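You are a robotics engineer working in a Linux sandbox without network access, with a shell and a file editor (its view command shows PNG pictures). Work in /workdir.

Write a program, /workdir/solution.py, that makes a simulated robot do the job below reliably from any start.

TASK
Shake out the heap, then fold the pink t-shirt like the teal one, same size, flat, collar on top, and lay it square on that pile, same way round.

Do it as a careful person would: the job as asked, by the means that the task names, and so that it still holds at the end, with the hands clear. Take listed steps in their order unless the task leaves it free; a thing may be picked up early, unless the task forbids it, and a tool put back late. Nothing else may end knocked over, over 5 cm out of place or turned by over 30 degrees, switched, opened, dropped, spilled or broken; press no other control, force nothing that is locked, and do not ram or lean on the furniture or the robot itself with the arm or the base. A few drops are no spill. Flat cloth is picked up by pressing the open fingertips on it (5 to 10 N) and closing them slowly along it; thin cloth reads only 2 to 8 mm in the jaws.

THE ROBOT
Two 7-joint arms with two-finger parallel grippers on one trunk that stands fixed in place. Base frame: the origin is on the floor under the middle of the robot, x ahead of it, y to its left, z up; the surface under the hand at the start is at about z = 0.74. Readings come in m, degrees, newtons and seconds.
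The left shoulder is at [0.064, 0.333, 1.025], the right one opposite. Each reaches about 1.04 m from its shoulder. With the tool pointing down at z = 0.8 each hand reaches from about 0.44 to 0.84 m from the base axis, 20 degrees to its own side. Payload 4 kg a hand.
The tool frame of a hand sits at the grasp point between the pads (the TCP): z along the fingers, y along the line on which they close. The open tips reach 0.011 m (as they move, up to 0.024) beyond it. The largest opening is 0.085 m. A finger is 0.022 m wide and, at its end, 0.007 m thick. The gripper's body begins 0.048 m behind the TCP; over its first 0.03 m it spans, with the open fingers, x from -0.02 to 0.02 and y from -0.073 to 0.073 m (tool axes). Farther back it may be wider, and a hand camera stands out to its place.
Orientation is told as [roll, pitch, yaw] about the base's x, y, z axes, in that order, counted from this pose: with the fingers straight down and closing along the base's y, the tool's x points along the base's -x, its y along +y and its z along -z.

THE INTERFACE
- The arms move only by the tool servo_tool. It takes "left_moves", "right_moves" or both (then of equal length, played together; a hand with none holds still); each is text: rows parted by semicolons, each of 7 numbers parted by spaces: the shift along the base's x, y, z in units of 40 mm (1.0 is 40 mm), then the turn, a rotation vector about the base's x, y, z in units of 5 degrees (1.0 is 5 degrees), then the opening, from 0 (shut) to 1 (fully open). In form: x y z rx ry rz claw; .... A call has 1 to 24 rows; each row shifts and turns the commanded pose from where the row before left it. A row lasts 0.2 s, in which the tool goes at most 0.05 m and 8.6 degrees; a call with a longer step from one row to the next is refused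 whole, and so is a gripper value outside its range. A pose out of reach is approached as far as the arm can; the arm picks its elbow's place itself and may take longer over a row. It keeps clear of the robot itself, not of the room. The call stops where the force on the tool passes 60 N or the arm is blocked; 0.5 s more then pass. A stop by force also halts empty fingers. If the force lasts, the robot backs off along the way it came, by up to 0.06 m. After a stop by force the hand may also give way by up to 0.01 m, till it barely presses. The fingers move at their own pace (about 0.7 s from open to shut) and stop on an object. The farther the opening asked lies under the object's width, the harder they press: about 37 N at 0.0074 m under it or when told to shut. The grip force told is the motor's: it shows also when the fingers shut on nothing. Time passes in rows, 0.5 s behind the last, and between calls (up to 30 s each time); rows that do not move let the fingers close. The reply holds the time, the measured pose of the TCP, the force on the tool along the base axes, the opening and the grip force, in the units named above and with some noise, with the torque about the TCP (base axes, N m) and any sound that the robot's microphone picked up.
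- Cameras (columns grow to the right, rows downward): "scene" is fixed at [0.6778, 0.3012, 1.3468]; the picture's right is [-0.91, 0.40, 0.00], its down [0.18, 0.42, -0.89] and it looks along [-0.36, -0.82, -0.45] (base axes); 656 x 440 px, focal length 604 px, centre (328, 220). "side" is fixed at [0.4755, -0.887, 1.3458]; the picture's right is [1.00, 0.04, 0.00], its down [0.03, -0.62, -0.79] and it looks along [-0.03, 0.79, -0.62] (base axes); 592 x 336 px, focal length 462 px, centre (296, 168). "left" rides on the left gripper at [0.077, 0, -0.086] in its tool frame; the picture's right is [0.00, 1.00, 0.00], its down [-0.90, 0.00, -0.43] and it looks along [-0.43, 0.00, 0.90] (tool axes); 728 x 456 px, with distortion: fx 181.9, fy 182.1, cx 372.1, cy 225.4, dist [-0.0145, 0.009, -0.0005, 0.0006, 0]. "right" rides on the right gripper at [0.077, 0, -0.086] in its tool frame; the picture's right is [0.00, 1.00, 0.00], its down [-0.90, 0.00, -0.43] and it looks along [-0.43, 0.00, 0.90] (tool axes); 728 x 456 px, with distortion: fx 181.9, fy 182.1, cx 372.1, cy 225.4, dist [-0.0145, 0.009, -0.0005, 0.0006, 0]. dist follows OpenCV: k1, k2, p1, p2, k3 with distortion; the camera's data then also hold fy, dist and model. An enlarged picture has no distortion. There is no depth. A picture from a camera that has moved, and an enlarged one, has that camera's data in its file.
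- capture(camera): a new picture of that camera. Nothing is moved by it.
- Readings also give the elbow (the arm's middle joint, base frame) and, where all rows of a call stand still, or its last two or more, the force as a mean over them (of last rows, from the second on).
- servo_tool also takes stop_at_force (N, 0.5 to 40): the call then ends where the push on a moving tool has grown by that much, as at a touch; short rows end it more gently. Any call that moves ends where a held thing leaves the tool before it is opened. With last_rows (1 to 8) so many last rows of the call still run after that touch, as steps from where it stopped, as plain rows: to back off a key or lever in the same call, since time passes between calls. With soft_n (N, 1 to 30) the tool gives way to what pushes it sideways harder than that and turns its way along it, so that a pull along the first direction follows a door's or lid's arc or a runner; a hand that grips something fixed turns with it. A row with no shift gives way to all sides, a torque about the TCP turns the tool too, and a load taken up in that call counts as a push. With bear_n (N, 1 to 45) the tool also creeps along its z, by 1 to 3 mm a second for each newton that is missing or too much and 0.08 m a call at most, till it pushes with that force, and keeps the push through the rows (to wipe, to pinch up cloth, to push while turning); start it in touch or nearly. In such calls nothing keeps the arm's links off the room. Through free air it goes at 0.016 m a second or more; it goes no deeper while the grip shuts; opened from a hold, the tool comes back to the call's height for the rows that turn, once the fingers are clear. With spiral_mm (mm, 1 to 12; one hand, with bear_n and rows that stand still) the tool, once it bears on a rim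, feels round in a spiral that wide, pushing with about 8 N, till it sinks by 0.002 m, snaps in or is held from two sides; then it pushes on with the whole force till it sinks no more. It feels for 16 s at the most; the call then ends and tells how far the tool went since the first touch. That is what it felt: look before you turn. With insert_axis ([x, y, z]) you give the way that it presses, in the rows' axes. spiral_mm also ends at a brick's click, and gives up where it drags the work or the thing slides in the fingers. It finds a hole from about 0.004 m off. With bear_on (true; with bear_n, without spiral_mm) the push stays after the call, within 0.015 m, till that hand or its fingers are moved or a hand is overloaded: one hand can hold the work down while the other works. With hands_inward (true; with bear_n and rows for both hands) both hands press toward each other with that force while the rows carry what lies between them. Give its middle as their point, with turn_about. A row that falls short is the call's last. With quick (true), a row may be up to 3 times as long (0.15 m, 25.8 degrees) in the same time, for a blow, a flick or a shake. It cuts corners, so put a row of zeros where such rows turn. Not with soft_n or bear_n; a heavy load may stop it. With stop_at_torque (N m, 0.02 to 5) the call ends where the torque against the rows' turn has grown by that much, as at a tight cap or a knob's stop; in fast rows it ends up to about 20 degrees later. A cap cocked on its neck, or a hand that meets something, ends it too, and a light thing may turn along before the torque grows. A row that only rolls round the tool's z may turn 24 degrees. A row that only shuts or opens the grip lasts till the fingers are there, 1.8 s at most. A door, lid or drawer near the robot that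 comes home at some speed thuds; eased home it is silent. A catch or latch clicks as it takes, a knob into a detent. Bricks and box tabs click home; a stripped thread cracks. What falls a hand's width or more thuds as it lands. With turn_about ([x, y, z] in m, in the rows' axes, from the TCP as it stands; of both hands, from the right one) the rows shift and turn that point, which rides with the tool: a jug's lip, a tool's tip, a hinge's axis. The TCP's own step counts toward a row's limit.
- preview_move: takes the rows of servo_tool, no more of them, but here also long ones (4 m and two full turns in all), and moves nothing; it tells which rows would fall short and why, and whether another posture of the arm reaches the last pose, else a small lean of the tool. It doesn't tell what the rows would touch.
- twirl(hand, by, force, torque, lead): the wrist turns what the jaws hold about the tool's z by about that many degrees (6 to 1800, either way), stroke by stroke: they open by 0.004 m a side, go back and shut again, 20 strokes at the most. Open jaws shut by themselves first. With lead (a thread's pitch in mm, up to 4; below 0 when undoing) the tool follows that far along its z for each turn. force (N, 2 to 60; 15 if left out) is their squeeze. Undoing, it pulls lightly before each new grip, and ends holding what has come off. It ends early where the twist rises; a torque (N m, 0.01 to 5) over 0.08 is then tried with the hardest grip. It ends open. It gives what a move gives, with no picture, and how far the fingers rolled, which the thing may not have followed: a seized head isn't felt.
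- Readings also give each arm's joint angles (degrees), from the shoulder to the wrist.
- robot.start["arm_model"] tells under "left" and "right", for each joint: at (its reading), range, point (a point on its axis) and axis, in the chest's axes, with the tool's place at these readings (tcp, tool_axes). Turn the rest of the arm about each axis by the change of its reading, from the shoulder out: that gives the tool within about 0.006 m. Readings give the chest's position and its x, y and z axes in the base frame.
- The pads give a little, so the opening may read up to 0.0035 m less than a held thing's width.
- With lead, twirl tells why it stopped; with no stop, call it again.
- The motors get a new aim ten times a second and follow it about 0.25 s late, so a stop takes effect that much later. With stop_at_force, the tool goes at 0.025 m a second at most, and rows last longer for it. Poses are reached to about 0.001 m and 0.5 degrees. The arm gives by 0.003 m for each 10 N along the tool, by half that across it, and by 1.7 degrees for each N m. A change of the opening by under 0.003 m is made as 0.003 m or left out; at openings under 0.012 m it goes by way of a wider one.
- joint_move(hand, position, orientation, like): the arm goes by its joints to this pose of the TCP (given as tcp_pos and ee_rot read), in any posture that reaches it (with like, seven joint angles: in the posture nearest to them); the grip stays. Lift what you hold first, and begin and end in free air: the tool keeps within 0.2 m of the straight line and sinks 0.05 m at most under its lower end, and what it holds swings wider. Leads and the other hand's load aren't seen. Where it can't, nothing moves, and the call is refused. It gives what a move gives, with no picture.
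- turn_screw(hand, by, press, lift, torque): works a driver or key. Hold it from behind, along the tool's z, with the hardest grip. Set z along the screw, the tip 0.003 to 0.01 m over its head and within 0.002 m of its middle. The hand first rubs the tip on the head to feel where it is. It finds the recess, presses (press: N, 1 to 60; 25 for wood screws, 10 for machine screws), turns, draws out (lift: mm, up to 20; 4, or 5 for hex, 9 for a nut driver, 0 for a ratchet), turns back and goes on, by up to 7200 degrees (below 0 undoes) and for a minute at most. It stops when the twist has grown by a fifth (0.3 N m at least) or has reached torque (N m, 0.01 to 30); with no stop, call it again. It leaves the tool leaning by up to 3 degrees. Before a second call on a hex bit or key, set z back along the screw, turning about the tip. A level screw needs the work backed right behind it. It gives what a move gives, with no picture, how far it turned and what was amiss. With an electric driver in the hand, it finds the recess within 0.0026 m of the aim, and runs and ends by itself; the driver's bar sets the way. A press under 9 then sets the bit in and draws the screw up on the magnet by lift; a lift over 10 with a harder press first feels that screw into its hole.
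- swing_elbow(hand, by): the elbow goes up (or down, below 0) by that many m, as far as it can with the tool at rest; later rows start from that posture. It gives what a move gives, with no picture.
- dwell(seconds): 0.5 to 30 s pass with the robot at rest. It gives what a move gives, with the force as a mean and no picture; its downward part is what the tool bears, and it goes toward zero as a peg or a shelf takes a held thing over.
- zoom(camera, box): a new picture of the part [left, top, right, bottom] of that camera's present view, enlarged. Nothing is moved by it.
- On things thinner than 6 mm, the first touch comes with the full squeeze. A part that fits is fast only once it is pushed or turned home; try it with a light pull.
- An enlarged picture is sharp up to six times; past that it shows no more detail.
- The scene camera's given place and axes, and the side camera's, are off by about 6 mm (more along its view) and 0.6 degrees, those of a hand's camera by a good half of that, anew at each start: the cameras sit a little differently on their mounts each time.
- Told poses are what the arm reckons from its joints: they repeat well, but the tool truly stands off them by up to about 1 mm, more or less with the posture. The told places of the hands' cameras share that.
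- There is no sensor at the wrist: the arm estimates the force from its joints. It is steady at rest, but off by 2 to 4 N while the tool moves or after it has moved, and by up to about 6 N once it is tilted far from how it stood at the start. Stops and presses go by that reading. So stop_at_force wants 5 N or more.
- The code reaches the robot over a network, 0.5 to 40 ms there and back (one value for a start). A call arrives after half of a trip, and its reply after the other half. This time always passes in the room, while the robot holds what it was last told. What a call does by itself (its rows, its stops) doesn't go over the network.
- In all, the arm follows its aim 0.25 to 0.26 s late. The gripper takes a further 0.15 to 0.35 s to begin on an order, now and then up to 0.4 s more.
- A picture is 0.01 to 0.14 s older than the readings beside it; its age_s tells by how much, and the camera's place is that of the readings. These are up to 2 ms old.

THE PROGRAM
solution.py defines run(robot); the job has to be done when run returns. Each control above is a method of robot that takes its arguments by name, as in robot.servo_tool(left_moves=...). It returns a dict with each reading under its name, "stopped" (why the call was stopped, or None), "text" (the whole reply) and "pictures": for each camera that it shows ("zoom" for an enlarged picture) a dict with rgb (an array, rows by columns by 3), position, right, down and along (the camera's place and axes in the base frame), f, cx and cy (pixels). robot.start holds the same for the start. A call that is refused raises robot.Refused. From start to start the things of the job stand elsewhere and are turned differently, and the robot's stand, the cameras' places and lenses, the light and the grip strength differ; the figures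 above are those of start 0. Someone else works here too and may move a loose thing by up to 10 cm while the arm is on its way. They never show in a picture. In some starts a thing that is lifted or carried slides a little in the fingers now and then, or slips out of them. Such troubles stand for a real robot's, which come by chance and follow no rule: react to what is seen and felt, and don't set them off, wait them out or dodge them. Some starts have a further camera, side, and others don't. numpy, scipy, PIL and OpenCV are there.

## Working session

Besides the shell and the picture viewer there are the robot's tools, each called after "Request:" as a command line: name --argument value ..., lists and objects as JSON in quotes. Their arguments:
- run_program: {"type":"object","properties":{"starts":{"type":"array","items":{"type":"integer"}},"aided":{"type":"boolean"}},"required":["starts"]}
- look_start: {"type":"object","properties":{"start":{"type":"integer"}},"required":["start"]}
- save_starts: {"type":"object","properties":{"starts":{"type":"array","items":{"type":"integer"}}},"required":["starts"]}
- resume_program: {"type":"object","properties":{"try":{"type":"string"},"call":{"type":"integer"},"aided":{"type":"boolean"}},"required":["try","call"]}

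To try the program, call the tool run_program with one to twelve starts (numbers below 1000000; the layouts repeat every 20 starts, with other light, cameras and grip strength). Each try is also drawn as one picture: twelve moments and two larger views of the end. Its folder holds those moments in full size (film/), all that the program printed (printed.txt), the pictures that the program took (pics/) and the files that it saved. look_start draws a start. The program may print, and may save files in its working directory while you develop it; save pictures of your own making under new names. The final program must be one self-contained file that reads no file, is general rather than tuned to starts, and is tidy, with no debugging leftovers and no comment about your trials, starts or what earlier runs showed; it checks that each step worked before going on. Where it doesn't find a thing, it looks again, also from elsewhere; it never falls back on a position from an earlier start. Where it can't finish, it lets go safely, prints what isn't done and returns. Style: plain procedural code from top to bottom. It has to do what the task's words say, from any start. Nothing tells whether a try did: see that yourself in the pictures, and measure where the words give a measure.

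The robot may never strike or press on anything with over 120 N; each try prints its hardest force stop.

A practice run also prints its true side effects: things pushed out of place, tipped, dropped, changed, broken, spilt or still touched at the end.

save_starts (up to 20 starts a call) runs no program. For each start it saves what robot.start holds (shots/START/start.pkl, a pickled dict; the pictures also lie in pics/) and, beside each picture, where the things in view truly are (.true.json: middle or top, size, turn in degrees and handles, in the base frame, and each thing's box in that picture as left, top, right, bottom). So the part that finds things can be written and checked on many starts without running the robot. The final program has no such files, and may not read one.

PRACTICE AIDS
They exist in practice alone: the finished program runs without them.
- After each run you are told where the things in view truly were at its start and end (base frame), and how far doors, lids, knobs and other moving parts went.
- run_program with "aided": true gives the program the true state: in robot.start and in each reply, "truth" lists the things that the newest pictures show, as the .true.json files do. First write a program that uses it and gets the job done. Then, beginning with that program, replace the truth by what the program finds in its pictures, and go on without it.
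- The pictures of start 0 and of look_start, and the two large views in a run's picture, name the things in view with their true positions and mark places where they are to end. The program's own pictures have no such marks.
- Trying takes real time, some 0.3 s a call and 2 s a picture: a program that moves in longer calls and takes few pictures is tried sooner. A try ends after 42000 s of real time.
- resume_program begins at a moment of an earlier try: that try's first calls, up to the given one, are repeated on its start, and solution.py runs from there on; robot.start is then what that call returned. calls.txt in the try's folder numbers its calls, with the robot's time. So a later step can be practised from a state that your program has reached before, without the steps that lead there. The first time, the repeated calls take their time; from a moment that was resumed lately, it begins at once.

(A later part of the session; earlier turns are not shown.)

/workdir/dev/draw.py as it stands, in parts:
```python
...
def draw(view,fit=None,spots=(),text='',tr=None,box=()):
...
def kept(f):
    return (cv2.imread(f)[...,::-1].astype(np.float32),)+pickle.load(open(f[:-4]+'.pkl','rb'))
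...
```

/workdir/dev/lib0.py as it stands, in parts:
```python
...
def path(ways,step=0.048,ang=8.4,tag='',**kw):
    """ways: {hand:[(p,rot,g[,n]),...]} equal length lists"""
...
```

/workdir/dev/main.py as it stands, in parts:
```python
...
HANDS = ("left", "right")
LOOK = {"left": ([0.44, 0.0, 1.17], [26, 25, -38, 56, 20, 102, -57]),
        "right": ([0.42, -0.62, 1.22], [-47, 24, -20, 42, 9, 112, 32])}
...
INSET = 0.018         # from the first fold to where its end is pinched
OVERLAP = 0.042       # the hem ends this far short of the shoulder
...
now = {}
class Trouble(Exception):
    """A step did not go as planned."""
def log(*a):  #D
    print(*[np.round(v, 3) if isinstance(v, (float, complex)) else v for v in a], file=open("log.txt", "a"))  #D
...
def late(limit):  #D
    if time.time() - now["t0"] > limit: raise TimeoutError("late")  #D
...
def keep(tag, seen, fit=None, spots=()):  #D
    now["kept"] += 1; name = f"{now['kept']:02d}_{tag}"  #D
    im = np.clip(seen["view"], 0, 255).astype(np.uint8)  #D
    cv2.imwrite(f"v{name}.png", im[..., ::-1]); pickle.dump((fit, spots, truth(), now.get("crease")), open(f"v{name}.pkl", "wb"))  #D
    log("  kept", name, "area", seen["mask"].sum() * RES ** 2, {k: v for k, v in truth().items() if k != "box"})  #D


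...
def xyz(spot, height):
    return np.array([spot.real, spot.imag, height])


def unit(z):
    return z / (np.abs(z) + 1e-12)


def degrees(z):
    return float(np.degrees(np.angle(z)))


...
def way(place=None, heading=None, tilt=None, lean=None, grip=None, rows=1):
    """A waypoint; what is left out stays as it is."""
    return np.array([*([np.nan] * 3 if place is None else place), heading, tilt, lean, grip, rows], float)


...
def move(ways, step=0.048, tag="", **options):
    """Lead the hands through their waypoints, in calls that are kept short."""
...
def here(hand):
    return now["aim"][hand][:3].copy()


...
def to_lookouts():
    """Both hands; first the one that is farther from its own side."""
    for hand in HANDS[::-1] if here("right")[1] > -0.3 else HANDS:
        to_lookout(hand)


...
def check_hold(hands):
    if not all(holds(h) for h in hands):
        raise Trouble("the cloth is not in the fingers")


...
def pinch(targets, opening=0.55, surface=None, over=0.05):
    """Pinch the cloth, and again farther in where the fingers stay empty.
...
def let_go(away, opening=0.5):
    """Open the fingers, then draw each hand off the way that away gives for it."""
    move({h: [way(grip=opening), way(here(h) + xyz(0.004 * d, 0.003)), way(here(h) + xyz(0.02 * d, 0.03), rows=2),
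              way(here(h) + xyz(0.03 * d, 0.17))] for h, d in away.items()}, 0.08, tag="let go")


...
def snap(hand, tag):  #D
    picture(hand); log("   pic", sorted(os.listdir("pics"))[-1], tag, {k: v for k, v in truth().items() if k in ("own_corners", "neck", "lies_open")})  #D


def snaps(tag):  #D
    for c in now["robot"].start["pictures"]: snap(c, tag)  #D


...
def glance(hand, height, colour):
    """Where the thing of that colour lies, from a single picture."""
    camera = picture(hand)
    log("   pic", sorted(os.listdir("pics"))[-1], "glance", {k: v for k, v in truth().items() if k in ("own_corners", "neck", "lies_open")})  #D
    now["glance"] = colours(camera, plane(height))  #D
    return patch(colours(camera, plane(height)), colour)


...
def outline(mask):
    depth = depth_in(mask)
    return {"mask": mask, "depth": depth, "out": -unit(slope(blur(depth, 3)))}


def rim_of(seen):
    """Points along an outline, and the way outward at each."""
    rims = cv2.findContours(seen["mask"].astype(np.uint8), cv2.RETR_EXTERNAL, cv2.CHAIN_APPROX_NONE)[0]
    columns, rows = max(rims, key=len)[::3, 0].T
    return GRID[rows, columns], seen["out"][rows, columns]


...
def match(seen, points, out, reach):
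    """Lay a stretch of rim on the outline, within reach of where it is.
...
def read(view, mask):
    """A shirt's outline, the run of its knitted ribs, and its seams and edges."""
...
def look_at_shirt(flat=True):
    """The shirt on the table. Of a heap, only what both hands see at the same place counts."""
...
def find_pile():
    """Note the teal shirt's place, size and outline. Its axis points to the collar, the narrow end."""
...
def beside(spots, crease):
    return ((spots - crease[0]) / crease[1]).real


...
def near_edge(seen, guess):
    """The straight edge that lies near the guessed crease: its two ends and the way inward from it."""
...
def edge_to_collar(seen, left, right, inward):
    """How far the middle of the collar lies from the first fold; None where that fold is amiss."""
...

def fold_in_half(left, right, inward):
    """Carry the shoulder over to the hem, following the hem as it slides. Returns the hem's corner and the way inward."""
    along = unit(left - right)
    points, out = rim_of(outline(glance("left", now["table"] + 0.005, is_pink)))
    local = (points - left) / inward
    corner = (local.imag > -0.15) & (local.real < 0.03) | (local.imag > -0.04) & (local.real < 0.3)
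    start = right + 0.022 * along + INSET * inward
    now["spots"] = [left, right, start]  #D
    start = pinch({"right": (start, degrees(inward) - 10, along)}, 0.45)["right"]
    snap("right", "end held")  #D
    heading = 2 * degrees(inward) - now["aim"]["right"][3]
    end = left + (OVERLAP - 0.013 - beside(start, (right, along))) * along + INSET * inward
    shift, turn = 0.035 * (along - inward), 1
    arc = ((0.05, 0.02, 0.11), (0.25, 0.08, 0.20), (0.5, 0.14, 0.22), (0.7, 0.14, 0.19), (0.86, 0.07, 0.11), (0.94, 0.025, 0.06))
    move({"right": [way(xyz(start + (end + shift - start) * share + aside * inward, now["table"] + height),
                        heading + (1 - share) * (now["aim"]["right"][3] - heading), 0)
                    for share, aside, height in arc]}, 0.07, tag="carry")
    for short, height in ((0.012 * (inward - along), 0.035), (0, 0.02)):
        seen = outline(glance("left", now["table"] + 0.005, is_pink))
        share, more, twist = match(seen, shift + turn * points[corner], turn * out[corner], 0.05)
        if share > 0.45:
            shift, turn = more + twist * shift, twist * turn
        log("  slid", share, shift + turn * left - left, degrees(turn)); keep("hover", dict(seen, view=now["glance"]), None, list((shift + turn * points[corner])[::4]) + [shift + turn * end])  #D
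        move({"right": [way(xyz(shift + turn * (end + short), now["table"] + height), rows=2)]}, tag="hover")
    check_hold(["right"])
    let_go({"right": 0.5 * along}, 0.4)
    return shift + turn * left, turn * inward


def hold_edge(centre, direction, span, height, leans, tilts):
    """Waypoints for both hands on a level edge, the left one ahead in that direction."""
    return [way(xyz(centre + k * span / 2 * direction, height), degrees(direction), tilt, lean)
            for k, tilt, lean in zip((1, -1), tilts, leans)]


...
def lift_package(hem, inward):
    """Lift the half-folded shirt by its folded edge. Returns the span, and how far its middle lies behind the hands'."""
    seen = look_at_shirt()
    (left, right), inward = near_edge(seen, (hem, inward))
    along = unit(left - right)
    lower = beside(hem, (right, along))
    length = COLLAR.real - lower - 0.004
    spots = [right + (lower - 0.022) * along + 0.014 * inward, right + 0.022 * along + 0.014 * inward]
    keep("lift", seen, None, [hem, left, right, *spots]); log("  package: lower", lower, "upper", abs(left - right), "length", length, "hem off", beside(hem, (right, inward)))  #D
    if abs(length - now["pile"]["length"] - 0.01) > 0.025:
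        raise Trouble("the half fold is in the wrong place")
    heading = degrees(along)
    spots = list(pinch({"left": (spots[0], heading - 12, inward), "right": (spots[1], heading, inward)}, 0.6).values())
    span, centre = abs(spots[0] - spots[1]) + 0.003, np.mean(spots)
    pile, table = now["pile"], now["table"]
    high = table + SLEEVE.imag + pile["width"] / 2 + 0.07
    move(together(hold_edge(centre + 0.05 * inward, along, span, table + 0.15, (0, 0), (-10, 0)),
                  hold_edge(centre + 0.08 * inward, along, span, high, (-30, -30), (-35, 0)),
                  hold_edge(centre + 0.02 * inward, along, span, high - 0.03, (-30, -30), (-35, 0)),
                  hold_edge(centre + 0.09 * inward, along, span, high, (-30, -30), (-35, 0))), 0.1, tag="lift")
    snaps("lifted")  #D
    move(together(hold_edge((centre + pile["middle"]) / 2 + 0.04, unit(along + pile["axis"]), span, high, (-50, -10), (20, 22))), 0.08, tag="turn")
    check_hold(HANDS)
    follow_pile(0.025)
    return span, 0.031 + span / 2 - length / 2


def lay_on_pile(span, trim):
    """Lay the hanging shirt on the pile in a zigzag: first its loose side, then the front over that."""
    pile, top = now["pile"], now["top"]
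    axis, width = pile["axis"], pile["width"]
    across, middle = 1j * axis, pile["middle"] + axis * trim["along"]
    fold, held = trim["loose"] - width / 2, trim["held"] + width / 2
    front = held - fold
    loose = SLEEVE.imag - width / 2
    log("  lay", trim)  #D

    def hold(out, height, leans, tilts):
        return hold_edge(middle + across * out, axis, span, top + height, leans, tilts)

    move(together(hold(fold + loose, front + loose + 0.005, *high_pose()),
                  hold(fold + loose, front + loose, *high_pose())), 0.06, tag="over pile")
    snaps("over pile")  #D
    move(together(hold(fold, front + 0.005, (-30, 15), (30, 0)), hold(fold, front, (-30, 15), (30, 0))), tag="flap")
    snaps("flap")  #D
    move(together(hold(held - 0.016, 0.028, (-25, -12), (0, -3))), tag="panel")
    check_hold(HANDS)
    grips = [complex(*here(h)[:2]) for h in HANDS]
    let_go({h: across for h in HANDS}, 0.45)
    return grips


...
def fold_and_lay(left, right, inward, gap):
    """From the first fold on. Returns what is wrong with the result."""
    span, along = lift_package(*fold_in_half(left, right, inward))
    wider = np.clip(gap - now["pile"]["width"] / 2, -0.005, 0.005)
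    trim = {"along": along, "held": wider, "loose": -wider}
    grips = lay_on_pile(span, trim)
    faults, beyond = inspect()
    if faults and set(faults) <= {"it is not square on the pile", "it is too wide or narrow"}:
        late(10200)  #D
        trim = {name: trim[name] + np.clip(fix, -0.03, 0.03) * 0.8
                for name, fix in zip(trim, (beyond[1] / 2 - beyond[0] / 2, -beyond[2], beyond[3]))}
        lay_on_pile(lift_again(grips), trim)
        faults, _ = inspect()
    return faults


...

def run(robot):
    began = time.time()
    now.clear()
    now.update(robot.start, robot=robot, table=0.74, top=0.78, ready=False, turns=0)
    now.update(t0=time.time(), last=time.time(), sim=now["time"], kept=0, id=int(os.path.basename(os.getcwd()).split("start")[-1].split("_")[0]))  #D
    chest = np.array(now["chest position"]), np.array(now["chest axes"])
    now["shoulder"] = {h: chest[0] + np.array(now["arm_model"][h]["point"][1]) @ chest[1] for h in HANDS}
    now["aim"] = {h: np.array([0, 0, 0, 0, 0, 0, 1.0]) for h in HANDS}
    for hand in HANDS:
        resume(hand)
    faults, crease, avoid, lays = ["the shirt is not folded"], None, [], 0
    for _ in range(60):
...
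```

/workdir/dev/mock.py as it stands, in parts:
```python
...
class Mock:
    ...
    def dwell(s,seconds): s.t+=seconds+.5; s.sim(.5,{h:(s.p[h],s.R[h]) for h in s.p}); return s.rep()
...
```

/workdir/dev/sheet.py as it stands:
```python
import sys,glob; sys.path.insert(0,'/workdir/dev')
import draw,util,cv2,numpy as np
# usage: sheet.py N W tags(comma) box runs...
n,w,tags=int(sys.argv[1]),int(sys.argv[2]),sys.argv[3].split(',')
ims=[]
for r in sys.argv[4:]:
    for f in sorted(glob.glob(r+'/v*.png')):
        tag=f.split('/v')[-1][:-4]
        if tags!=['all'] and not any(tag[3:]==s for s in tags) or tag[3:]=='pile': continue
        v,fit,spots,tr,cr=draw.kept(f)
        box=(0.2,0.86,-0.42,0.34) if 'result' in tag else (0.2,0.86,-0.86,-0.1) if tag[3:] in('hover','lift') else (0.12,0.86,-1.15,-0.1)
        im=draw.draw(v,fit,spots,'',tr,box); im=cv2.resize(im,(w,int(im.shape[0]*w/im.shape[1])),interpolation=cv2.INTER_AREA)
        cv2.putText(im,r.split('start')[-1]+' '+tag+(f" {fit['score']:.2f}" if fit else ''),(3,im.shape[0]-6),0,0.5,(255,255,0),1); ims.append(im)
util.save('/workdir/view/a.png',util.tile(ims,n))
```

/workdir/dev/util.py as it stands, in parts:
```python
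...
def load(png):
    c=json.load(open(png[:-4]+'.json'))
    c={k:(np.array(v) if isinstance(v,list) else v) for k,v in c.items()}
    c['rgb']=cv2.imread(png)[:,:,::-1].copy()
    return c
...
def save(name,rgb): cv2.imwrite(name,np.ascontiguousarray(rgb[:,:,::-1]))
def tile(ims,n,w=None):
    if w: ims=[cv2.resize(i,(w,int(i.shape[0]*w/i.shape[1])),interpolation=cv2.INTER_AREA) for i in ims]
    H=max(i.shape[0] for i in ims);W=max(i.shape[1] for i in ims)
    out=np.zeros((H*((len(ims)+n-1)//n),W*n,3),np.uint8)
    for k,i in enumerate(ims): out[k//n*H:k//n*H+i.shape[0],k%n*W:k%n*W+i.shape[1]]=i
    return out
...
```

View /workdir/view/a.png

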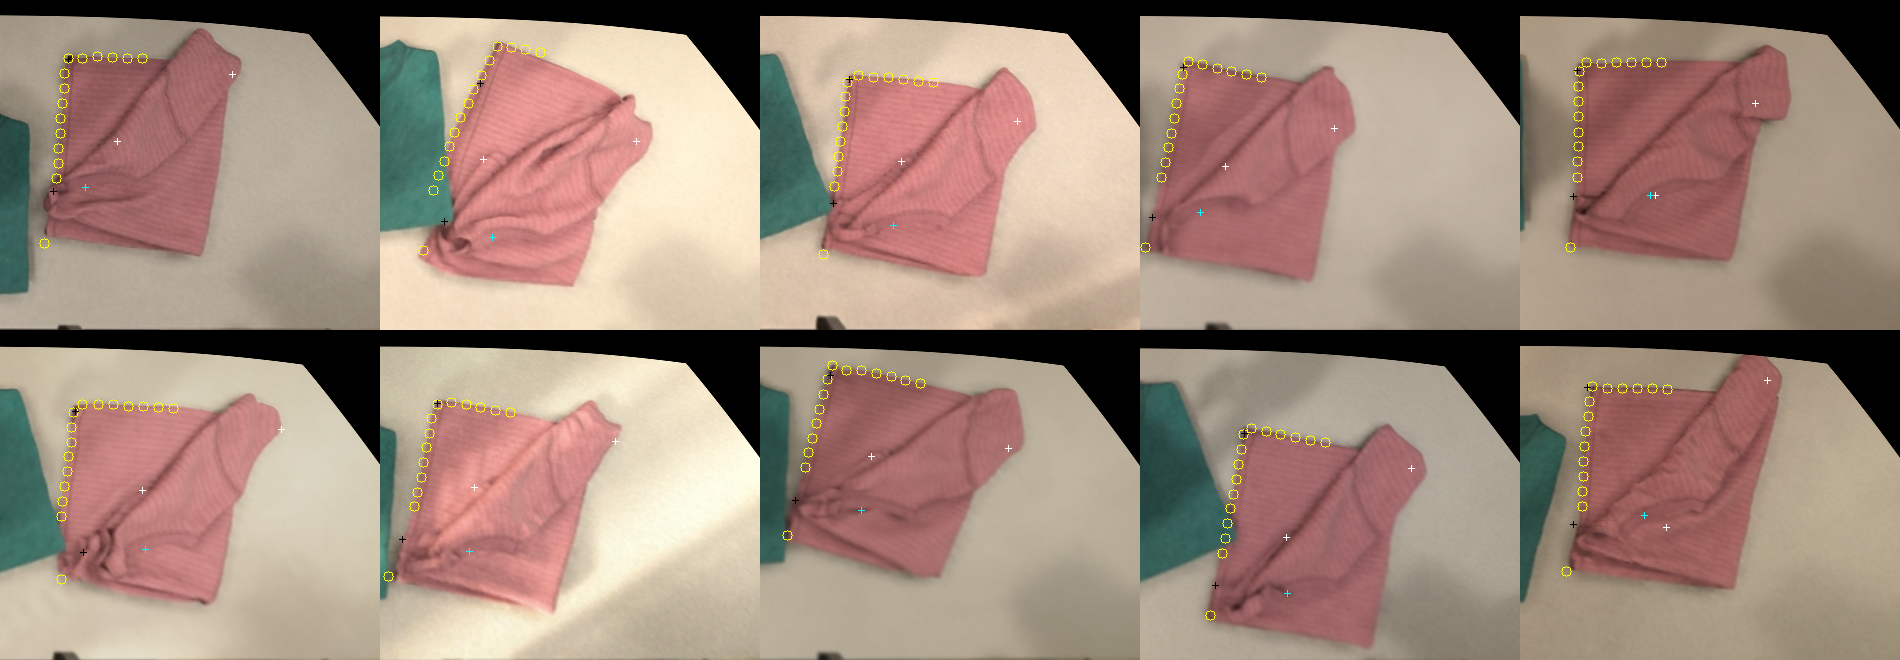

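```bash
cd /workdir; python3 - <<'EOF'
s=open('dev/main.py').read()
a=s.index('def fold_in_half'); b=s.index('def hold_edge')
s=s[:a]+'''def follow_hem(hem):
    """Note where the lower layer has slid to: place = shift + turn * place before."""
    seen = outline(glance("left", now["table"] + 0.005, is_pink))
    share, more, twist = match(seen, hem["shift"] + hem["turn"] * hem["rim"], hem["turn"] * hem["out"], 0.07)
    if share < 0.5:
        raise Trouble("the hem is lost from view")
    hem.update(shift=more + twist * hem["shift"], turn=twist * hem["turn"])
    log("  slid", share, hem["shift"] + (hem["turn"] - 1) * hem["left"], degrees(hem["turn"])); keep("hover", dict(seen, view=now["glance"]), None, list((hem["shift"] + hem["turn"] * hem["rim"])[::4]) + [hem["shift"] + hem["turn"] * hem["left"]])  #D


def fold_in_half(left, right, inward):
    """Carry the shoulder over to the hem, following the hem as it slides. Returns the hem's corner and the way inward."""
    along = unit(left - right)
    points, out = rim_of(outline(glance("left", now["table"] + 0.005, is_pink)))
    local = (points - left) / inward
    far_corner = (local.imag > -0.17) & (local.real > 0.12)
    hem = {"rim": points[far_corner], "out": out[far_corner], "shift": 0, "turn": 1}
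    hem["left"] = left  #D
    start = pinch({"right": (right + 0.022 * along + INSET * inward, degrees(inward) - 10, along)}, 0.45)["right"]
    snap("right", "end held")  #D
    end = left + (OVERLAP - 0.013 - beside(start, (right, along))) * along + INSET * inward
    radius, heading = abs(end - start) / 2, now["aim"]["right"][3]

    def on_arc(angle, more):
        spot = (start + end) / 2 - (radius + more) * np.cos(np.radians(angle)) * along
        height = now["table"] + 0.02 + (radius + more) * np.sin(np.radians(angle))
        turn = degrees(hem["turn"]) + 2 * (degrees(inward) - heading) * angle / 180
        return way(xyz(hem["shift"] + hem["turn"] * spot, height), heading + turn, 0)

    for stage in (((25, -0.04), (50, -0.03), (75, -0.01), (95, 0.005)), ((110, 0.01), (125, 0.01)), ((140, 0.005), (155, 0)), ((170, 0),), ((177, 0),), ((180, 0),)):
        move({"right": [on_arc(*point) for point in stage]}, 0.07, tag="carry")
        follow_hem(hem)
        snap("scene", "carry")  #D
        log("  off", (complex(*here("right")[:2]) - hem["shift"]) / hem["turn"] - end)  #D
    check_hold(["right"])
    let_go({"right": along}, 0.5)
    to_lookouts()
    follow_hem(hem)
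    return hem["shift"] + hem["turn"] * left, hem["turn"] * inward


'''+s[b:]
s=s.replace('''    let_go({h: across for h in HANDS}, 0.45)
    return grips''','''    let_go({h: across for h in HANDS}, 0.45)
    move({"right": [way([0.38, -0.3, top + 0.32], 0, 0, 0)]}, 0.1, tag="home")
    return grips''')
s=s.replace('''def run(robot):
    began = time.time()
    now.clear()
''','''def resumed(robot):  #D
    now.update(robot.start, robot=robot, table=0.74, top=0.778, ready=True, turns=0, t0=time.time(), last=time.time(), kept=0, id=17)  #D
    log(sorted(robot.start)); now.update(robot.dwell(seconds=0.5)); now["sim"] = now["time"]  #D
    now["shoulder"] = {"left": np.array([0.064, 0.333, 1.025]), "right": np.array([0.064, -0.333, 1.025])}  #D
    now["aim"] = {h: np.array([*LOOK[h][0], 0, 5, 0, 1.0]) for h in HANDS}  #D
    find_pile()  #D
    seen = look_at_shirt()  #D
    (left, right), inward = near_edge(seen, (0.385 - 0.24j, 1 + 0j))  #D
    keep("half", seen, None, [left, right])  #D
    gap = edge_to_collar(seen, left, right, inward)  #D
    print(fold_and_lay(left, right, inward, gap))  #D
def run(robot):
    began = time.time()
    now.clear()
    if robot.start.get("time", 99) > 50:  #D
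        try: return resumed(robot)  #D
        except Exception: print(traceback.format_exc()[-600:]); return log(traceback.format_exc())  #D
''')
s=s.replace('''        late(10200)  #D''','''        late(0)  #D''')
s=s.replace('''for c in now["robot"].start["pictures"]: snap(c, tag)  #D''','''for c in ("scene", "right", "left"): snap(c, tag)  #D''')
open('dev/main.py','w').write(s)
EOF
python3 - <<'EOF'
import pickle,numpy as np,glob
print(glob.glob('/workdir/shots/*'))
s=pickle.load(open('/workdir/shots/17/start.pkl','rb'))
ch=np.array(s['chest position']),np.array(s['chest axes'])
print({h:ch[0]+np.array(s['arm_model'][h]['point'][1])@ch[1] for h in('left','right')}, list(s['pictures']))
EOF
sed -n 150,175p dev/mock.py
```

```text
['/workdir/shots/3', '/workdir/shots/8', '/workdir/shots/5', '/workdir/shots/17', '/workdir/shots/9', '/workdir/shots/2', '/workdir/shots/11', '/workdir/shots/13', '/workdir/shots/6', '/workdir/shots/14', '/workdir/shots/19', '/workdir/shots/7', '/workdir/shots/0', '/workdir/shots/10', '/workdir/shots/18', '/workdir/shots/15', '/workdir/shots/12', '/workdir/shots/16', '/workdir/shots/4', '/workdir/shots/1']
{'left': array([0.0639666 , 0.33342564, 1.0248    ]), 'right': array([ 0.06183404, -0.33517532,  1.0248    ])} ['scene', 'right', 'left', 'side']
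    k=int(sys.argv[1]); mode=sys.argv[2]; d=f'/tmp/mock/{mode}_start{k}'; os.system(f'rm -rf {d}; mkdir -p {d}/pics'); os.chdir(d)
    r=Mock(k,mode)
    if mode!='heap':
        first=[1]; of=M.open_further
        def further(crease,avoid):
            if first: crease=(0.25-0.3j,1+0j); first.pop()
            return of(crease,avoid)
        M.open_further=further
    LIM=float(os.environ.get('LIM',400))
    def late(x):
        if r.t>LIM: raise TimeoutError('late')
    M.late=late
    if os.environ.get('FORCE'):
        M.edge_to_collar=lambda *a:0.143
        jd=M.judge; cnt=[0]
        def judge(seen):
            f,b=jd(seen); cnt[0]+=1
            return (["it is not square on the pile"] if cnt[0]==1 else ["it is creased"]),b
        M.judge=judge
    if os.environ.get('SLIP'):
        ch=M.check_hold; n=[0]
        def check(hands):
            n[0]+=1
            if str(n[0]) in os.environ['SLIP'].split(','): r.c.held.pop(hands[0],None); M.now.update(r.rep()); M.log('SLIP')
            ch(hands)
        M.check_hold=check
```

```bash
cd /workdir; python3 - <<'EOF'
s=open('dev/main.py').read()
s=s.replace('''        log("  off", (complex(*here("right")[:2]) - hem["shift"]) / hem["turn"] - end)  #D
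''','''        now["off"] = (complex(*here("right")[:2]) - hem["shift"]) / hem["turn"] - end; log("  off", now["off"])  #D
''')
s=s.replace('''    if abs(length - now["pile"]["length"] - 0.01) > 0.025:''','''    if abs(now["off"].real) > 0.012 or now["off"].imag < -0.025: late(0)  #D
    if abs(length - now["pile"]["length"] - 0.01) > 0.025:''')
s=s.replace('''"right": np.array([0.064, -0.333, 1.025])}  #D''','''"right": np.array([0.062, -0.335, 1.025])}  #D''')
open('dev/main.py','w').write(s)
EOF
sed -i 's/^    M.late=late/    M.late=late/' dev/mock.py; time FORCE=1 LIM=150 python3 dev/mock.py 17 flatR 2>&1 | tail -20; grep -n "slid\|off\|package\|Trace\|Error" /tmp/mock/flatR_start17/log.txt | cut -c1-200 | head -30; cp dev/main.py solution.py
```

```text
  t=106 UPR right [ 0.57 -0.31  1.38] [-31.  -8. -26.  80. -11.  48.   9.]
  t=110 UPR left [ 0.48 -0.02  1.19] [ -1.   2. -44.  96.   8.  35.  -9.]
  t=113 UPR right [ 0.41 -0.47  1.53] [-40. -22.  -4.  72. -18.  59.  12.]
  t=116 UPR right [ 0.5  -0.45  1.57] [-44.  -6. -18.  47. -14.  71.   8.]
  t=124 UPR left [ 0.25 -0.21  1.27] [ 57.   3. -14.  82.  -1.  45.   2.]
  t=135 UPR left [ 0.48 -0.02  1.19] [ -1.   2. -44.  96.   8.  35.  -9.]
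  t=144 UPR right [ 0.52 -0.46  1.39] [-48.   0. -32.  57.  -1.  79.   2.]
  t=145 UPR right [ 0.41 -0.47  1.53] [-51. -23.  -7.  72. -27.  61.  18.]
  t=148 UPR right [ 0.49 -0.45  1.61] [-56.  -2. -31.  36. -13.  75.   6.]
  t=156 UPR left [ 0.25 -0.21  1.27] [ 57.   3. -14.  82.  -1.  45.   2.]
rkdir/dev/main.py", line 958, in open_further
    keep("tip" if doubt > 2.2 else "shoulder", seen, fit if crease else None, [spot]); late(7800)  #D
                                                                                       ~~~~^^^^^^
  File "/workdir/dev/mock.py", line 160, in late
    if r.t>LIM: raise TimeoutError('late')
                ^^^^^^^^^^^^^^^^^^^^^^^^^^
TimeoutError: late

Not done: the shirt is not folded
T 165.4647443276143 real 91.99859237670898
88:  slid 0.972 0j 0.0
91:  off (-0.004-0.288j)
95:  slid 0.969 0.001j -0.223
98:  off (-0.002-0.13j)
102:  slid 0.969 0.001j -0.223
105:  off (-0-0.03j)
109:  slid 0.968 (0.002+0.003j) -0.668
112:  off (-0.002-0.007j)
116:  slid 0.97 0.001j -0.223
119:  off (0.002+0.002j)
123:  slid 0.97 0.001j -0.223
126:  off (-0-0j)
134:  slid 0.97 0.001j -0.223
140:  package: lower 0.28 upper 0.326 length 0.392 hem off 0.034
263:[off 7r] real 2 sim 105.9 (+2.0)  
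367:Traceback (most recent call last):
377:    if r.t>LIM: raise TimeoutError('late')
379:TimeoutError: late
real	1m33.092s
user	1m49.201s
sys	0m0.885s
```

Request:
resume_program --try "010_start17" --call 129 --aided true

```text
start 17: the program ran to its end; ended at 294 s after 76 calls; force stops 0; side effects: none; picture: runs/011_start17/film.png
truly, at the start (base frame, m): pink t-shirt middle [0.57, -0.42, 0.783], its own corners (two of the hem, then the upper outer ends) [[0.562, -0.305, 0.742], [0.548, -0.368, 0.741], [0.439, -0.434, 0.751], [0.508, -0.374, 0.741]], the middle of its top edge [0.552, -0.495, 0.763], 13% lying open; folded teal t-shirt middle [0.578, 0.038, 0.769], turned -88.0 degrees; folded grey t-shirt middle [0.595, 0.044, 0.749], turned -91.0 degrees
truly, at the end (base frame, m): pink t-shirt middle [0.451, 0.032, 0.794], its own corners (two of the hem, then the upper outer ends) [[0.412, -0.027, 0.788], [0.371, 0.08, 0.741], [0.368, -0.023, 0.78], [0.606, -0.057, 0.781]], the middle of its top edge [0.553, 0.182, 0.777], 25% lying open; folded teal t-shirt middle [0.578, 0.038, 0.769], turned -88.0 degrees
truly, parts that move: light switch rocker turns from -7 (shut) to 7 (open) degrees: 7 at the start, 7 to 7 on the way, 7 at the end; door lever turns from 0 (shut) to 40 (open) degrees: -0 at the start, -0 to -0 on the way, -0 at the end
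['it is not square on the pile', 'it is too wide or narrow', 'it is too long or short', 'a part sticks out or is missing', 'the collar is not on top in the middle', 'it is creased']
```

```bash
cd /workdir; cut -c1-330 runs/011_start17/log.txt | grep -v "kept" | head -130; python3 dev/sheet.py 5 380 all runs/011_start17
```

```text
['4.14 times; it has an f, cx and cy of its own', 'arm_model', 'chest axes', 'chest position', 'left_ee_rot', 'left_elbow', 'left_ft_force', 'left_grip_width', 'left_gripper_force', 'left_joint angles', 'left_tcp_pos', 'left_torque', 'pictures', 'right_ee_rot', 'right_elbow', 'right_ft_force', 'right_grip_width', 'right_gripper_
   pic 160_left.png plan
  pile (0.575+0.037j) 2.353 0.365 0.289 {'name': 'folded teal t-shirt', 'centre': [0.578, 0.038, 0.769], 'size': [0.286, 0.372, 0.02], 'yaw': -88.0, 'tilt': 0, 'foot_top_z': [0.76, 0.779]}
   pic 162_left.png glance {'own_corners': [[0.47, -0.237, 0.748], [0.739, -0.232, 0.742], [0.744, -0.77, 0.745], [0.574, -0.792, 0.747]], 'lies_open': 0.74, 'neck': [0.533, -0.905, 0.742]}
  follow pile 0.967 0j 0.0 [0.578, 0.038, 0.769] -88.0
   pic 163_right.png plan
  first fold: collar 0.802 0.142 -0.43 length 0.658 true 0.138
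   pic 168_left.png glance {'own_corners': [[0.47, -0.237, 0.748], [0.739, -0.232, 0.742], [0.744, -0.77, 0.745], [0.574, -0.792, 0.747]], 'lies_open': 0.74, 'neck': [0.533, -0.905, 0.742]}
[over 5r] real 25 sim 230.6 (+3.7)  
     r:[0.413, -0.8748, 0.7912] F[-0.5, 0.1, 2.1] w0.0381 g0.1 q[-61, 61, -10, 55, 10, 65, 43] [-9.  0.  0.]
[down 2r] real 43 sim 232.3 (+1.7)  
     r:[0.413, -0.8752, 0.7665] F[-0.7, 2.5, 8.1] w0.0384 g1.8 q[-61, 63, -10, 55, 10, 63, 43] [-9.  0.  0.]
[shut 1r] real 72 sim 234.1 (+1.8)  
     r:[0.4148, -0.8749, 0.768] F[2.1, 1.9, 7.8] w0.002 g9.4 q[-61, 63, -10, 55, 10, 63, 43] [-9.  0.  0.]
   pic 172_right.png end held {'own_corners': [[0.462, -0.25, 0.748], [0.731, -0.241, 0.742], [0.742, -0.778, 0.745], [0.573, -0.804, 0.746]], 'lies_open': 0.74, 'neck': [0.533, -0.916, 0.742]}
[carry 9r] real 81 sim 236.6 (+2.5)  
     r:[0.4052, -0.5233, 1.1053] F[0.9, 1.0, 0.3] w0.002 g8.7 q[-45, 12, -20, 83, 4, 86, 27] [2. 0. 0.]
   pic 175_left.png glance {'own_corners': [[0.466, -0.249, 0.748], [0.736, -0.259, 0.742], [0.51, -0.635, 0.744], [0.341, -0.463, 0.907]], 'lies_open': 0.44, 'neck': [0.373, -0.565, 0.924]}
  slid 0.949 (-0.003-0.003j) -4.011
   pic 176_scene.png carry {'own_corners': [[0.466, -0.249, 0.748], [0.736, -0.259, 0.742], [0.51, -0.635, 0.744], [0.352, -0.508, 0.898]], 'lies_open': 0.43, 'neck': [0.372, -0.557, 0.922]}
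  off (0.028-0.288j)
[carry 4r] real 45 sim 238.4 (+1.8)  
     r:[0.3913, -0.3657, 1.0509] F[0.6, 1.2, 0.2] w0.002 g8.5 q[-31, 5, -27, 101, 3, 74, 4] [1. 0. 0.]
   pic 178_left.png glance {'own_corners': [[0.467, -0.248, 0.748], [0.736, -0.259, 0.742], [0.492, -0.593, 0.743], [0.363, -0.294, 0.843]], 'lies_open': 0.4, 'neck': [0.353, -0.444, 0.884]}
  slid 0.952 (-0.003-0.003j) -4.011
   pic 179_scene.png carry {'own_corners': [[0.467, -0.248, 0.748], [0.736, -0.259, 0.742], [0.492, -0.593, 0.743], [0.339, -0.325, 0.841]], 'lies_open': 0.4, 'neck': [0.353, -0.445, 0.885]}
  off (0.002-0.131j)
[carry 4r] real 44 sim 240.1 (+1.7)  
     r:[0.3964, -0.2647, 0.9161] F[-0.1, 1.8, 0.6] w0.002 g8.2 q[-16, 18, -34, 116, 14, 50, -21] [4. 0. 0.]
   pic 181_left.png glance {'own_corners': [[0.467, -0.248, 0.748], [0.736, -0.259, 0.742], [0.492, -0.592, 0.743], [0.384, -0.26, 0.752]], 'lies_open': 0.4, 'neck': [0.346, -0.384, 0.794]}
  slid 0.952 (-0.003-0.003j) -3.565
   pic 182_scene.png carry {'own_corners': [[0.467, -0.248, 0.748], [0.736, -0.259, 0.742], [0.492, -0.592, 0.743], [0.384, -0.26, 0.752]], 'lies_open': 0.4, 'neck': [0.346, -0.384, 0.794]}
  off (0.001-0.03j)
[carry 2r] real 29 sim 241.3 (+1.2)  
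     r:[0.3988, -0.2406, 0.8357] F[-0.4, -1.2, 0.4] w0.002 g8.7 q[-7, 30, -29, 117, 21, 42, -30] [ 6. -4. -0.]
   pic 184_left.png glance {'own_corners': [[0.467, -0.248, 0.748], [0.736, -0.259, 0.742], [0.492, -0.591, 0.743], [0.385, -0.261, 0.749]], 'lies_open': 0.41, 'neck': [0.342, -0.38, 0.77]}
  slid 0.946 (-0.001-0.003j) -4.011
   pic 185_scene.png carry {'own_corners': [[0.467, -0.248, 0.748], [0.736, -0.259, 0.742], [0.492, -0.591, 0.743], [0.385, -0.261, 0.749]], 'lies_open': 0.41, 'neck': [0.342, -0.38, 0.77]}
  off (-0.002-0.005j)
[carry 1r] real 30 sim 242.3 (+1.0)  
     r:[0.4015, -0.2346, 0.7967] F[0.8, 0.2, 0.9] w0.002 g8.9 q[-3, 36, -26, 117, 24, 37, -32] [ 7. -5. -0.]
   pic 187_left.png glance {'own_corners': [[0.467, -0.248, 0.748], [0.736, -0.259, 0.742], [0.492, -0.591, 0.743], [0.385, -0.26, 0.747]], 'lies_open': 0.41, 'neck': [0.342, -0.38, 0.769]}
  slid 0.952 (-0.003-0.003j) -4.011
   pic 188_scene.png carry {'own_corners': [[0.467, -0.248, 0.748], [0.736, -0.259, 0.742], [0.492, -0.591, 0.743], [0.385, -0.26, 0.747]], 'lies_open': 0.41, 'neck': [0.342, -0.38, 0.769]}
  off (0.002-0j)
[carry 1r] real 40 sim 243.3 (+1.0)  
     r:[0.4006, -0.2347, 0.7803] F[0.4, 2.0, 0.2] w0.002 g9.0 q[-2, 38, -25, 117, 24, 36, -32] [ 7. -6. -0.]
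   pic 190_left.png glance {'own_corners': [[0.467, -0.248, 0.748], [0.736, -0.259, 0.742], [0.492, -0.591, 0.743], [0.385, -0.26, 0.747]], 'lies_open': 0.41, 'neck': [0.342, -0.38, 0.768]}
  slid 0.951 (-0.003-0.004j) -3.788
   pic 191_scene.png carry {'own_corners': [[0.467, -0.248, 0.748], [0.736, -0.259, 0.742], [0.492, -0.591, 0.743], [0.385, -0.26, 0.747]], 'lies_open': 0.41, 'neck': [0.342, -0.38, 0.769]}
  off 0.001j
[let go 6r] real 84 sim 246.3 (+3.0)  
     r:[0.3999, -0.2048, 0.9502] F[0.3, 0.9, 0.4] w0.042 g0.1 q[-2, 20, -28, 104, 9, 64, -22] [ 7. -6. -0.]
[lookout] real 8 sim 249.9 (+3.6)  
     r:[0.4183, -0.6207, 1.2395] F[-0.1, 0.3, -0.5] w0.042 g0.0 q[-51, 23, -19, 43, 5, 111, 35] [0. 5. 0.]
[ 1r] real 4 sim 251.4 (+1.5)  
     r:[0.4185, -0.6205, 1.2395] F[-0.2, 0.3, -0.6] w0.0852 g0.0 q[-50, 23, -19, 43, 5, 111, 35] [0. 5. 0.]
   pic 195_left.png glance {'own_corners': [[0.466, -0.25, 0.748], [0.735, -0.259, 0.742], [0.492, -0.591, 0.743], [0.384, -0.264, 0.749]], 'lies_open': 0.41, 'neck': [0.341, -0.382, 0.768]}
  slid 0.961 (-0.003-0.005j) -3.565
   pic 196_left.png glance {'own_corners': [[0.466, -0.25, 0.748], [0.735, -0.259, 0.742], [0.492, -0.591, 0.743], [0.384, -0.264, 0.749]], 'lies_open': 0.41, 'neck': [0.341, -0.382, 0.768]}
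  follow pile 0.967 0j 0.0 [0.578, 0.038, 0.769] -88.0
   pic 197_right.png plan
  package: lower 0.299 upper 0.302 length 0.373 hem off 0.056
[over 6r] real 48 sim 256.1 (+4.7)  
     l:[0.3412, -0.2709, 0.7887] F[0.7, 0.8, -0.5] w0.0512 g0.1 q[78, 65, 36, 52, -34, 72, -134] [85.  0.  0.] 
     r:[0.3732, -0.5228, 0.7882] F[1.0, 1.9, -0.5] w0.0512 g0.0 q[-61, 40, -36, 116, 30, 37, 103] [98.  6.  0.]
[down 2r] real 67 sim 257.8 (+1.7)  
     l:[0.3439, -0.2727, 0.7688] F[2.6, 3.3, 10.6] w0.0524 g2.9 q[78, 66, 36, 53, -34, 69, -134] [85.  0.  0.] 
     r:[0.3768, -0.5237, 0.7659] F[3.4, 1.1, 12.9] w0.0532 g3.6 q[-60, 44, -34, 116, 32, 34, 103] [98.  7.  0.]
[shut 1r] real 77 sim 259.7 (+1.9)  
     l:[0.3431, -0.2733, 0.7705] F[1.1, 1.8, 10.4] w0.0027 g14.5 q[78, 66, 36, 52, -34, 70, -134] [85.  0.  0.] 
     r:[0.3748, -0.5237, 0.7668] F[1.4, 0.6, 14.4] w0.026 g9.0 q[-60, 44, -34, 116, 32, 35, 102] [98.  7.  0.]
[shut 1r] real 47 sim 260.9 (+1.2)  
     l:[0.3426, -0.2729, 0.7707] F[1.7, 0.2, 7.3] w0.0027 g13.9 q[78, 66, 36, 52, -34, 69, -134] [85.  0.  0.] 
     r:[0.3739, -0.5245, 0.7712] F[-1.6, 0.2, 24.3] w0.0065 g15.3 q[-60, 43, -35, 116, 32, 36, 103] [98.  7.  0.]
[lift 9r] real 119 sim 264.5 (+3.6)  
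     l:[0.419, -0.2476, 1.3311] F[2.6, 0.7, 0.0] w0.0024 g12.4 q[82, 29, 50, 37, -24, 76, -137] [ 97. -36. -30.] 
     r:[0.4511, -0.5141, 1.3339] F[-0.5, 0.1, -3.8] w0.0044 g40.0 q[-81, 11, -57, 53, -7, 96, 122] [ 97.   0. -30.]
   pic 208_scene.png lifted {'own_corners': [[0.416, -0.522, 1.003], [0.429, -0.548, 0.839], [0.401, -0.561, 1.112], [0.433, -0.338, 1.08]], 'lies_open': 0.11, 'neck': [0.427, -0.371, 1.332]}
   pic 209_right.png lifted {'own_corners': [[0.418, -0.526, 1.003], [0.421, -0.553, 0.841], [0.404, -0.565, 1.112], [0.429, -0.338, 1.08]], 'lies_open': 0.11, 'neck': [0.427, -0.371, 1.332]}
   pic 210_left.png lifted {'own_corners': [[0.421, -0.527, 1.003], [0.418, -0.556, 0.842], [0.406, -0.568, 1.112], [0.429, -0.338, 1.08]], 'lies_open': 0.11, 'neck': [0.427, -0.371, 1.333]}
[turn 4r] real 61 sim 266.5 (+2.0)  
     l:[0.5714, -0.0793, 1.3285] F[-0.1, -0.2, -0.5] w0.0024 g12.7 q[76, 22, 46, 54, 4, 61, -99] [ 50.  20. -50.] 
     r:[0.4138, -0.281, 1.3347] F[2.3, 1.1, -0.9] w0.0044 g39.7 q[-54, -3, -46, 58, -15, 103, 53] [ 50.  22. -10.]
   pic 212_left.png glance {'own_corners': [[0.412, -0.229, 1.003], [0.445, -0.261, 0.834], [0.363, -0.256, 1.103], [0.507, -0.116, 1.098]], 'lies_open': 0.1, 'neck': [0.504, -0.163, 1.328]}
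  follow pile 0.749 (-0.007+0.003j) 0.0 None None
  lay {'along': np.float64(-0.026884638910797953), 'held': np.float64(-0.002398948466554557), 'loose': np.float64(0.002398948466554557)}
[over pile 8r] real 106 sim 270.0 (+3.5)  
     l:[0.6556, 0.1237, 1.2885] F[-0.5, 0.3, -0.8] w0.0024 g12.7 q[34, 4, 20, 92, -28, 19, -22] [  2.  56. -45.] 
     r:[0.4099, 0.099, 1.2974] F[1.2, 1.1, 0.2] w0.0044 g39.7 q[45, 21, -11, 38, 5, 95, -53] [ 2. 16. 20.]
   pic 214_scene.png over pile {'own_corners': [[0.421, 0.147, 0.967], [0.376, 0.099, 0.797], [0.373, 0.173, 1.073], [0.599, 0.126, 1.064]], 'lies_open': 0.1, 'neck': [0.561, 0.118, 1.286]}
   pic 215_right.png over pile {'own_corners': [[0.421, 0.146, 0.967], [0.376, 0.097, 0.797], [0.373, 0.172, 1.072], [0.599, 0.128, 1.064]], 'lies_open': 0.1, 'neck': [0.561, 0.118, 1.286]}
   pic 216_left.png over pile {'own_corners': [[0.421, 0.143, 0.967], [0.376, 0.095, 0.797], [0.374, 0.169, 1.072], [0.599, 0.13, 1.064]], 'lies_open': 0.1, 'neck': [0.561, 0.118, 1.286]}
[flap 8r] real 79 sim 273.0 (+3.0)  
     l:[0.6719, -0.0929, 1.078] F[0.7, 1.4, 0.0] w0.0024 g12.7 q[42, 34, 16, 69, -23, 38, -29] [  2.  30. -30.] 
     r:[0.4253, -0.1174, 1.082] F[-0.1, -0.9, 0.1] w0.0044 g40.1 q[14, 12, -6, 89, -14, 75, -15] [ 2.  0. 15.]
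   pic 218_scene.png flap {'own_corners': [[0.416, -0.035, 0.793], [0.37, 0.08, 0.742], [0.393, -0.051, 0.859], [0.616, -0.086, 0.84]], 'lies_open': 0.15, 'neck': [0.57, -0.096, 1.069]}
   pic 219_right.png flap {'own_corners': [[0.416, -0.035, 0.793], [0.37, 0.08, 0.742], [0.393, -0.052, 0.859], [0.616, -0.089, 0.84]], 'lies_open': 0.15, 'neck': [0.57, -0.096, 1.069]}
   pic 220_left.png flap {'own_corners': [[0.416, -0.035, 0.793], [0.37, 0.08, 0.742], [0.394, -0.053, 0.859], [0.616, -0.093, 0.84]], 'lies_open': 0.15, 'neck': [0.57, -0.096, 1.069]}
[panel 8r] real 80 sim 275.3 (+2.3)  
     l:[0.6706, 0.1752, 0.8245] F[0.6, 1.9, -1.8] w0.0024 g12.4 q[2, 54, 0, 68, -30, 60, 11] [  2.   0. -25.] 
     r:[0.4137, 0.1606, 0.8258] F[-1.1, -0.5, 0.8] w0.0044 g39.8 q[56, 61, -2, 47, 7, 83, -57] [  2.  -3. -12.]
[let go 6r] real 62 sim 278.4 (+3.1)  
     l:[0.6698, 0.2056, 0.9937] F[0.7, 0.4, -1.5] w0.0384 g0.0 q[0, 44, 2, 55, -26, 81, 3] [  2.   0. -25.] 
     r:[0.4122, 0.1876, 0.9952] F[-0.3, 1.5, -0.8] w0.0384 g0.1 q[57, 51, -2, 37, 7, 95, -55] [ 3.  2. -5.]
[home 6r] real 5 sim 281.3 (+2.9)  
     r:[0.3814, -0.2994, 1.118] F[0.7, -0.1, -1.3] w0.0384 g0.1 q[14, 1, 9, 92, 0, 87, -5] [0. 0. 0.]
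[lookout] real 7 sim 285.4 (+4.1)  
     l:[0.4381, -0.0003, 1.1902] F[-1.6, -0.1, -2.0] w0.0384 g0.1 q[29, 28, -31, 46, 19, 106, -51] [0. 5. 0.]
[ 1r] real 4 sim 287.0 (+1.6)  
     l:[0.4382, -0.0003, 1.19] F[-1.5, -0.1, -2.0] w0.0848 g0.1 q[29, 28, -31, 46, 19, 106, -51] [0. 5. 0.]
[lookout] real 9 sim 291.4 (+4.4)  
     r:[0.4184, -0.6191, 1.2405] F[0.8, 0.9, 0.3] w0.0384 g0.1 q[-49, 23, -17, 43, 4, 111, 35] [0. 5. 0.]
[ 1r] real 4 sim 292.9 (+1.5)  
     r:[0.4183, -0.6192, 1.2397] F[1.3, 0.2, 0.4] w0.0852 g0.1 q[-49, 22, -17, 43, 4, 111, 35] [0. 5. 0.]
   pic 229_left.png glance {'own_corners': [[0.412, -0.027, 0.788], [0.371, 0.08, 0.741], [0.368, -0.023, 0.78], [0.606, -0.057, 0.781]], 'lies_open': 0.25, 'neck': [0.553, 0.182, 0.777]}
  follow pile 0.452 0j 0.0 [0.578, 0.038, 0.769] -88.0
   pic 230_left.png plan
   pic 235_scene.png result {'own_corners': [[0.412, -0.027, 0.788], [0.371, 0.08, 0.741], [0.368, -0.023, 0.78], [0.606, -0.057, 0.781]], 'lies_open': 0.25, 'neck': [0.553, 0.182, 0.777]}
   pic 236_right.png result {'own_corners': [[0.412, -0.027, 0.788], [0.371, 0.08, 0.741], [0.368, -0.023, 0.78], [0.606, -0.057, 0.781]], 'lies_open': 0.25, 'neck': [0.553, 0.182, 0.777]}
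   pic 237_left.png result {'own_corners': [[0.412, -0.027, 0.788], [0.371, 0.08, 0.741], [0.368, -0.023, 0.78], [0.606, -0.057, 0.781]], 'lies_open': 0.25, 'neck': [0.553, 0.182, 0.777]}
  result [-0.047  0.088  0.03   0.005] out 0.042 -0.075 turn -6.239 collar 0.294 0.012 0.49 creased 0.014 ['it is not square on the pile', 'it is too wide or narrow', 'it is too long or short', 'a part sticks out or is missing', 'the collar is not on top in the middle', 'it is creased'] {'name': 'folded teal t-shirt', 'centre': 
```

View /workdir/view/a.png

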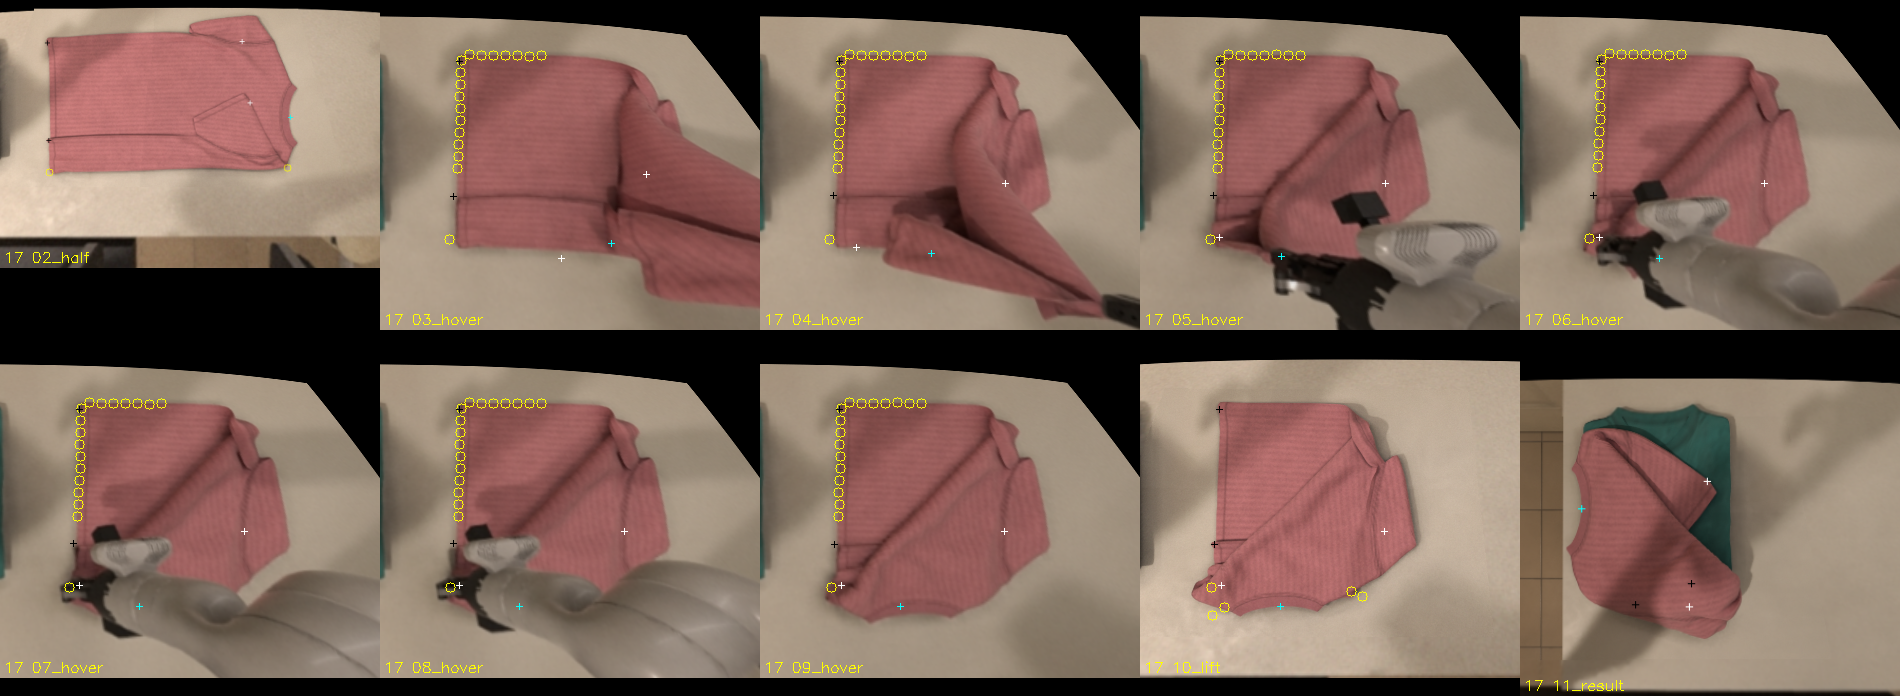

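```bash
cd /workdir; python3 - <<'EOF'
import cv2,numpy as np,sys
sys.path.insert(0,'dev'); import util,draw
a=cv2.imread('runs/010_start16/film.png'); print(a.shape)
ims=[cv2.resize(cv2.imread('runs/010_start16/film/11_302s.png')[...,::-1],None,fx=1,fy=1)]
print(ims[0].shape)
for r,t in (('010_start16','v11_lift'),('010_start17','v11_lift'),('010_start12',None),('010_start23',None),('010_start19',None)):
    import glob
    f=sorted(glob.glob(f'runs/{r}/v*_lift.png'))[0]
    v,fit,spots,tr,cr=draw.kept(f); im=draw.draw(v,None,[],r,None,(0.26,0.62,-0.62,-0.12)); ims.append(cv2.resize(im,None,fx=2.5,fy=2.5,interpolation=cv2.INTER_CUBIC))
util.save('view/a.png',util.tile(ims,3,640))
EOF
```

```text
(1000, 1280, 3)
(400, 640, 3)
```

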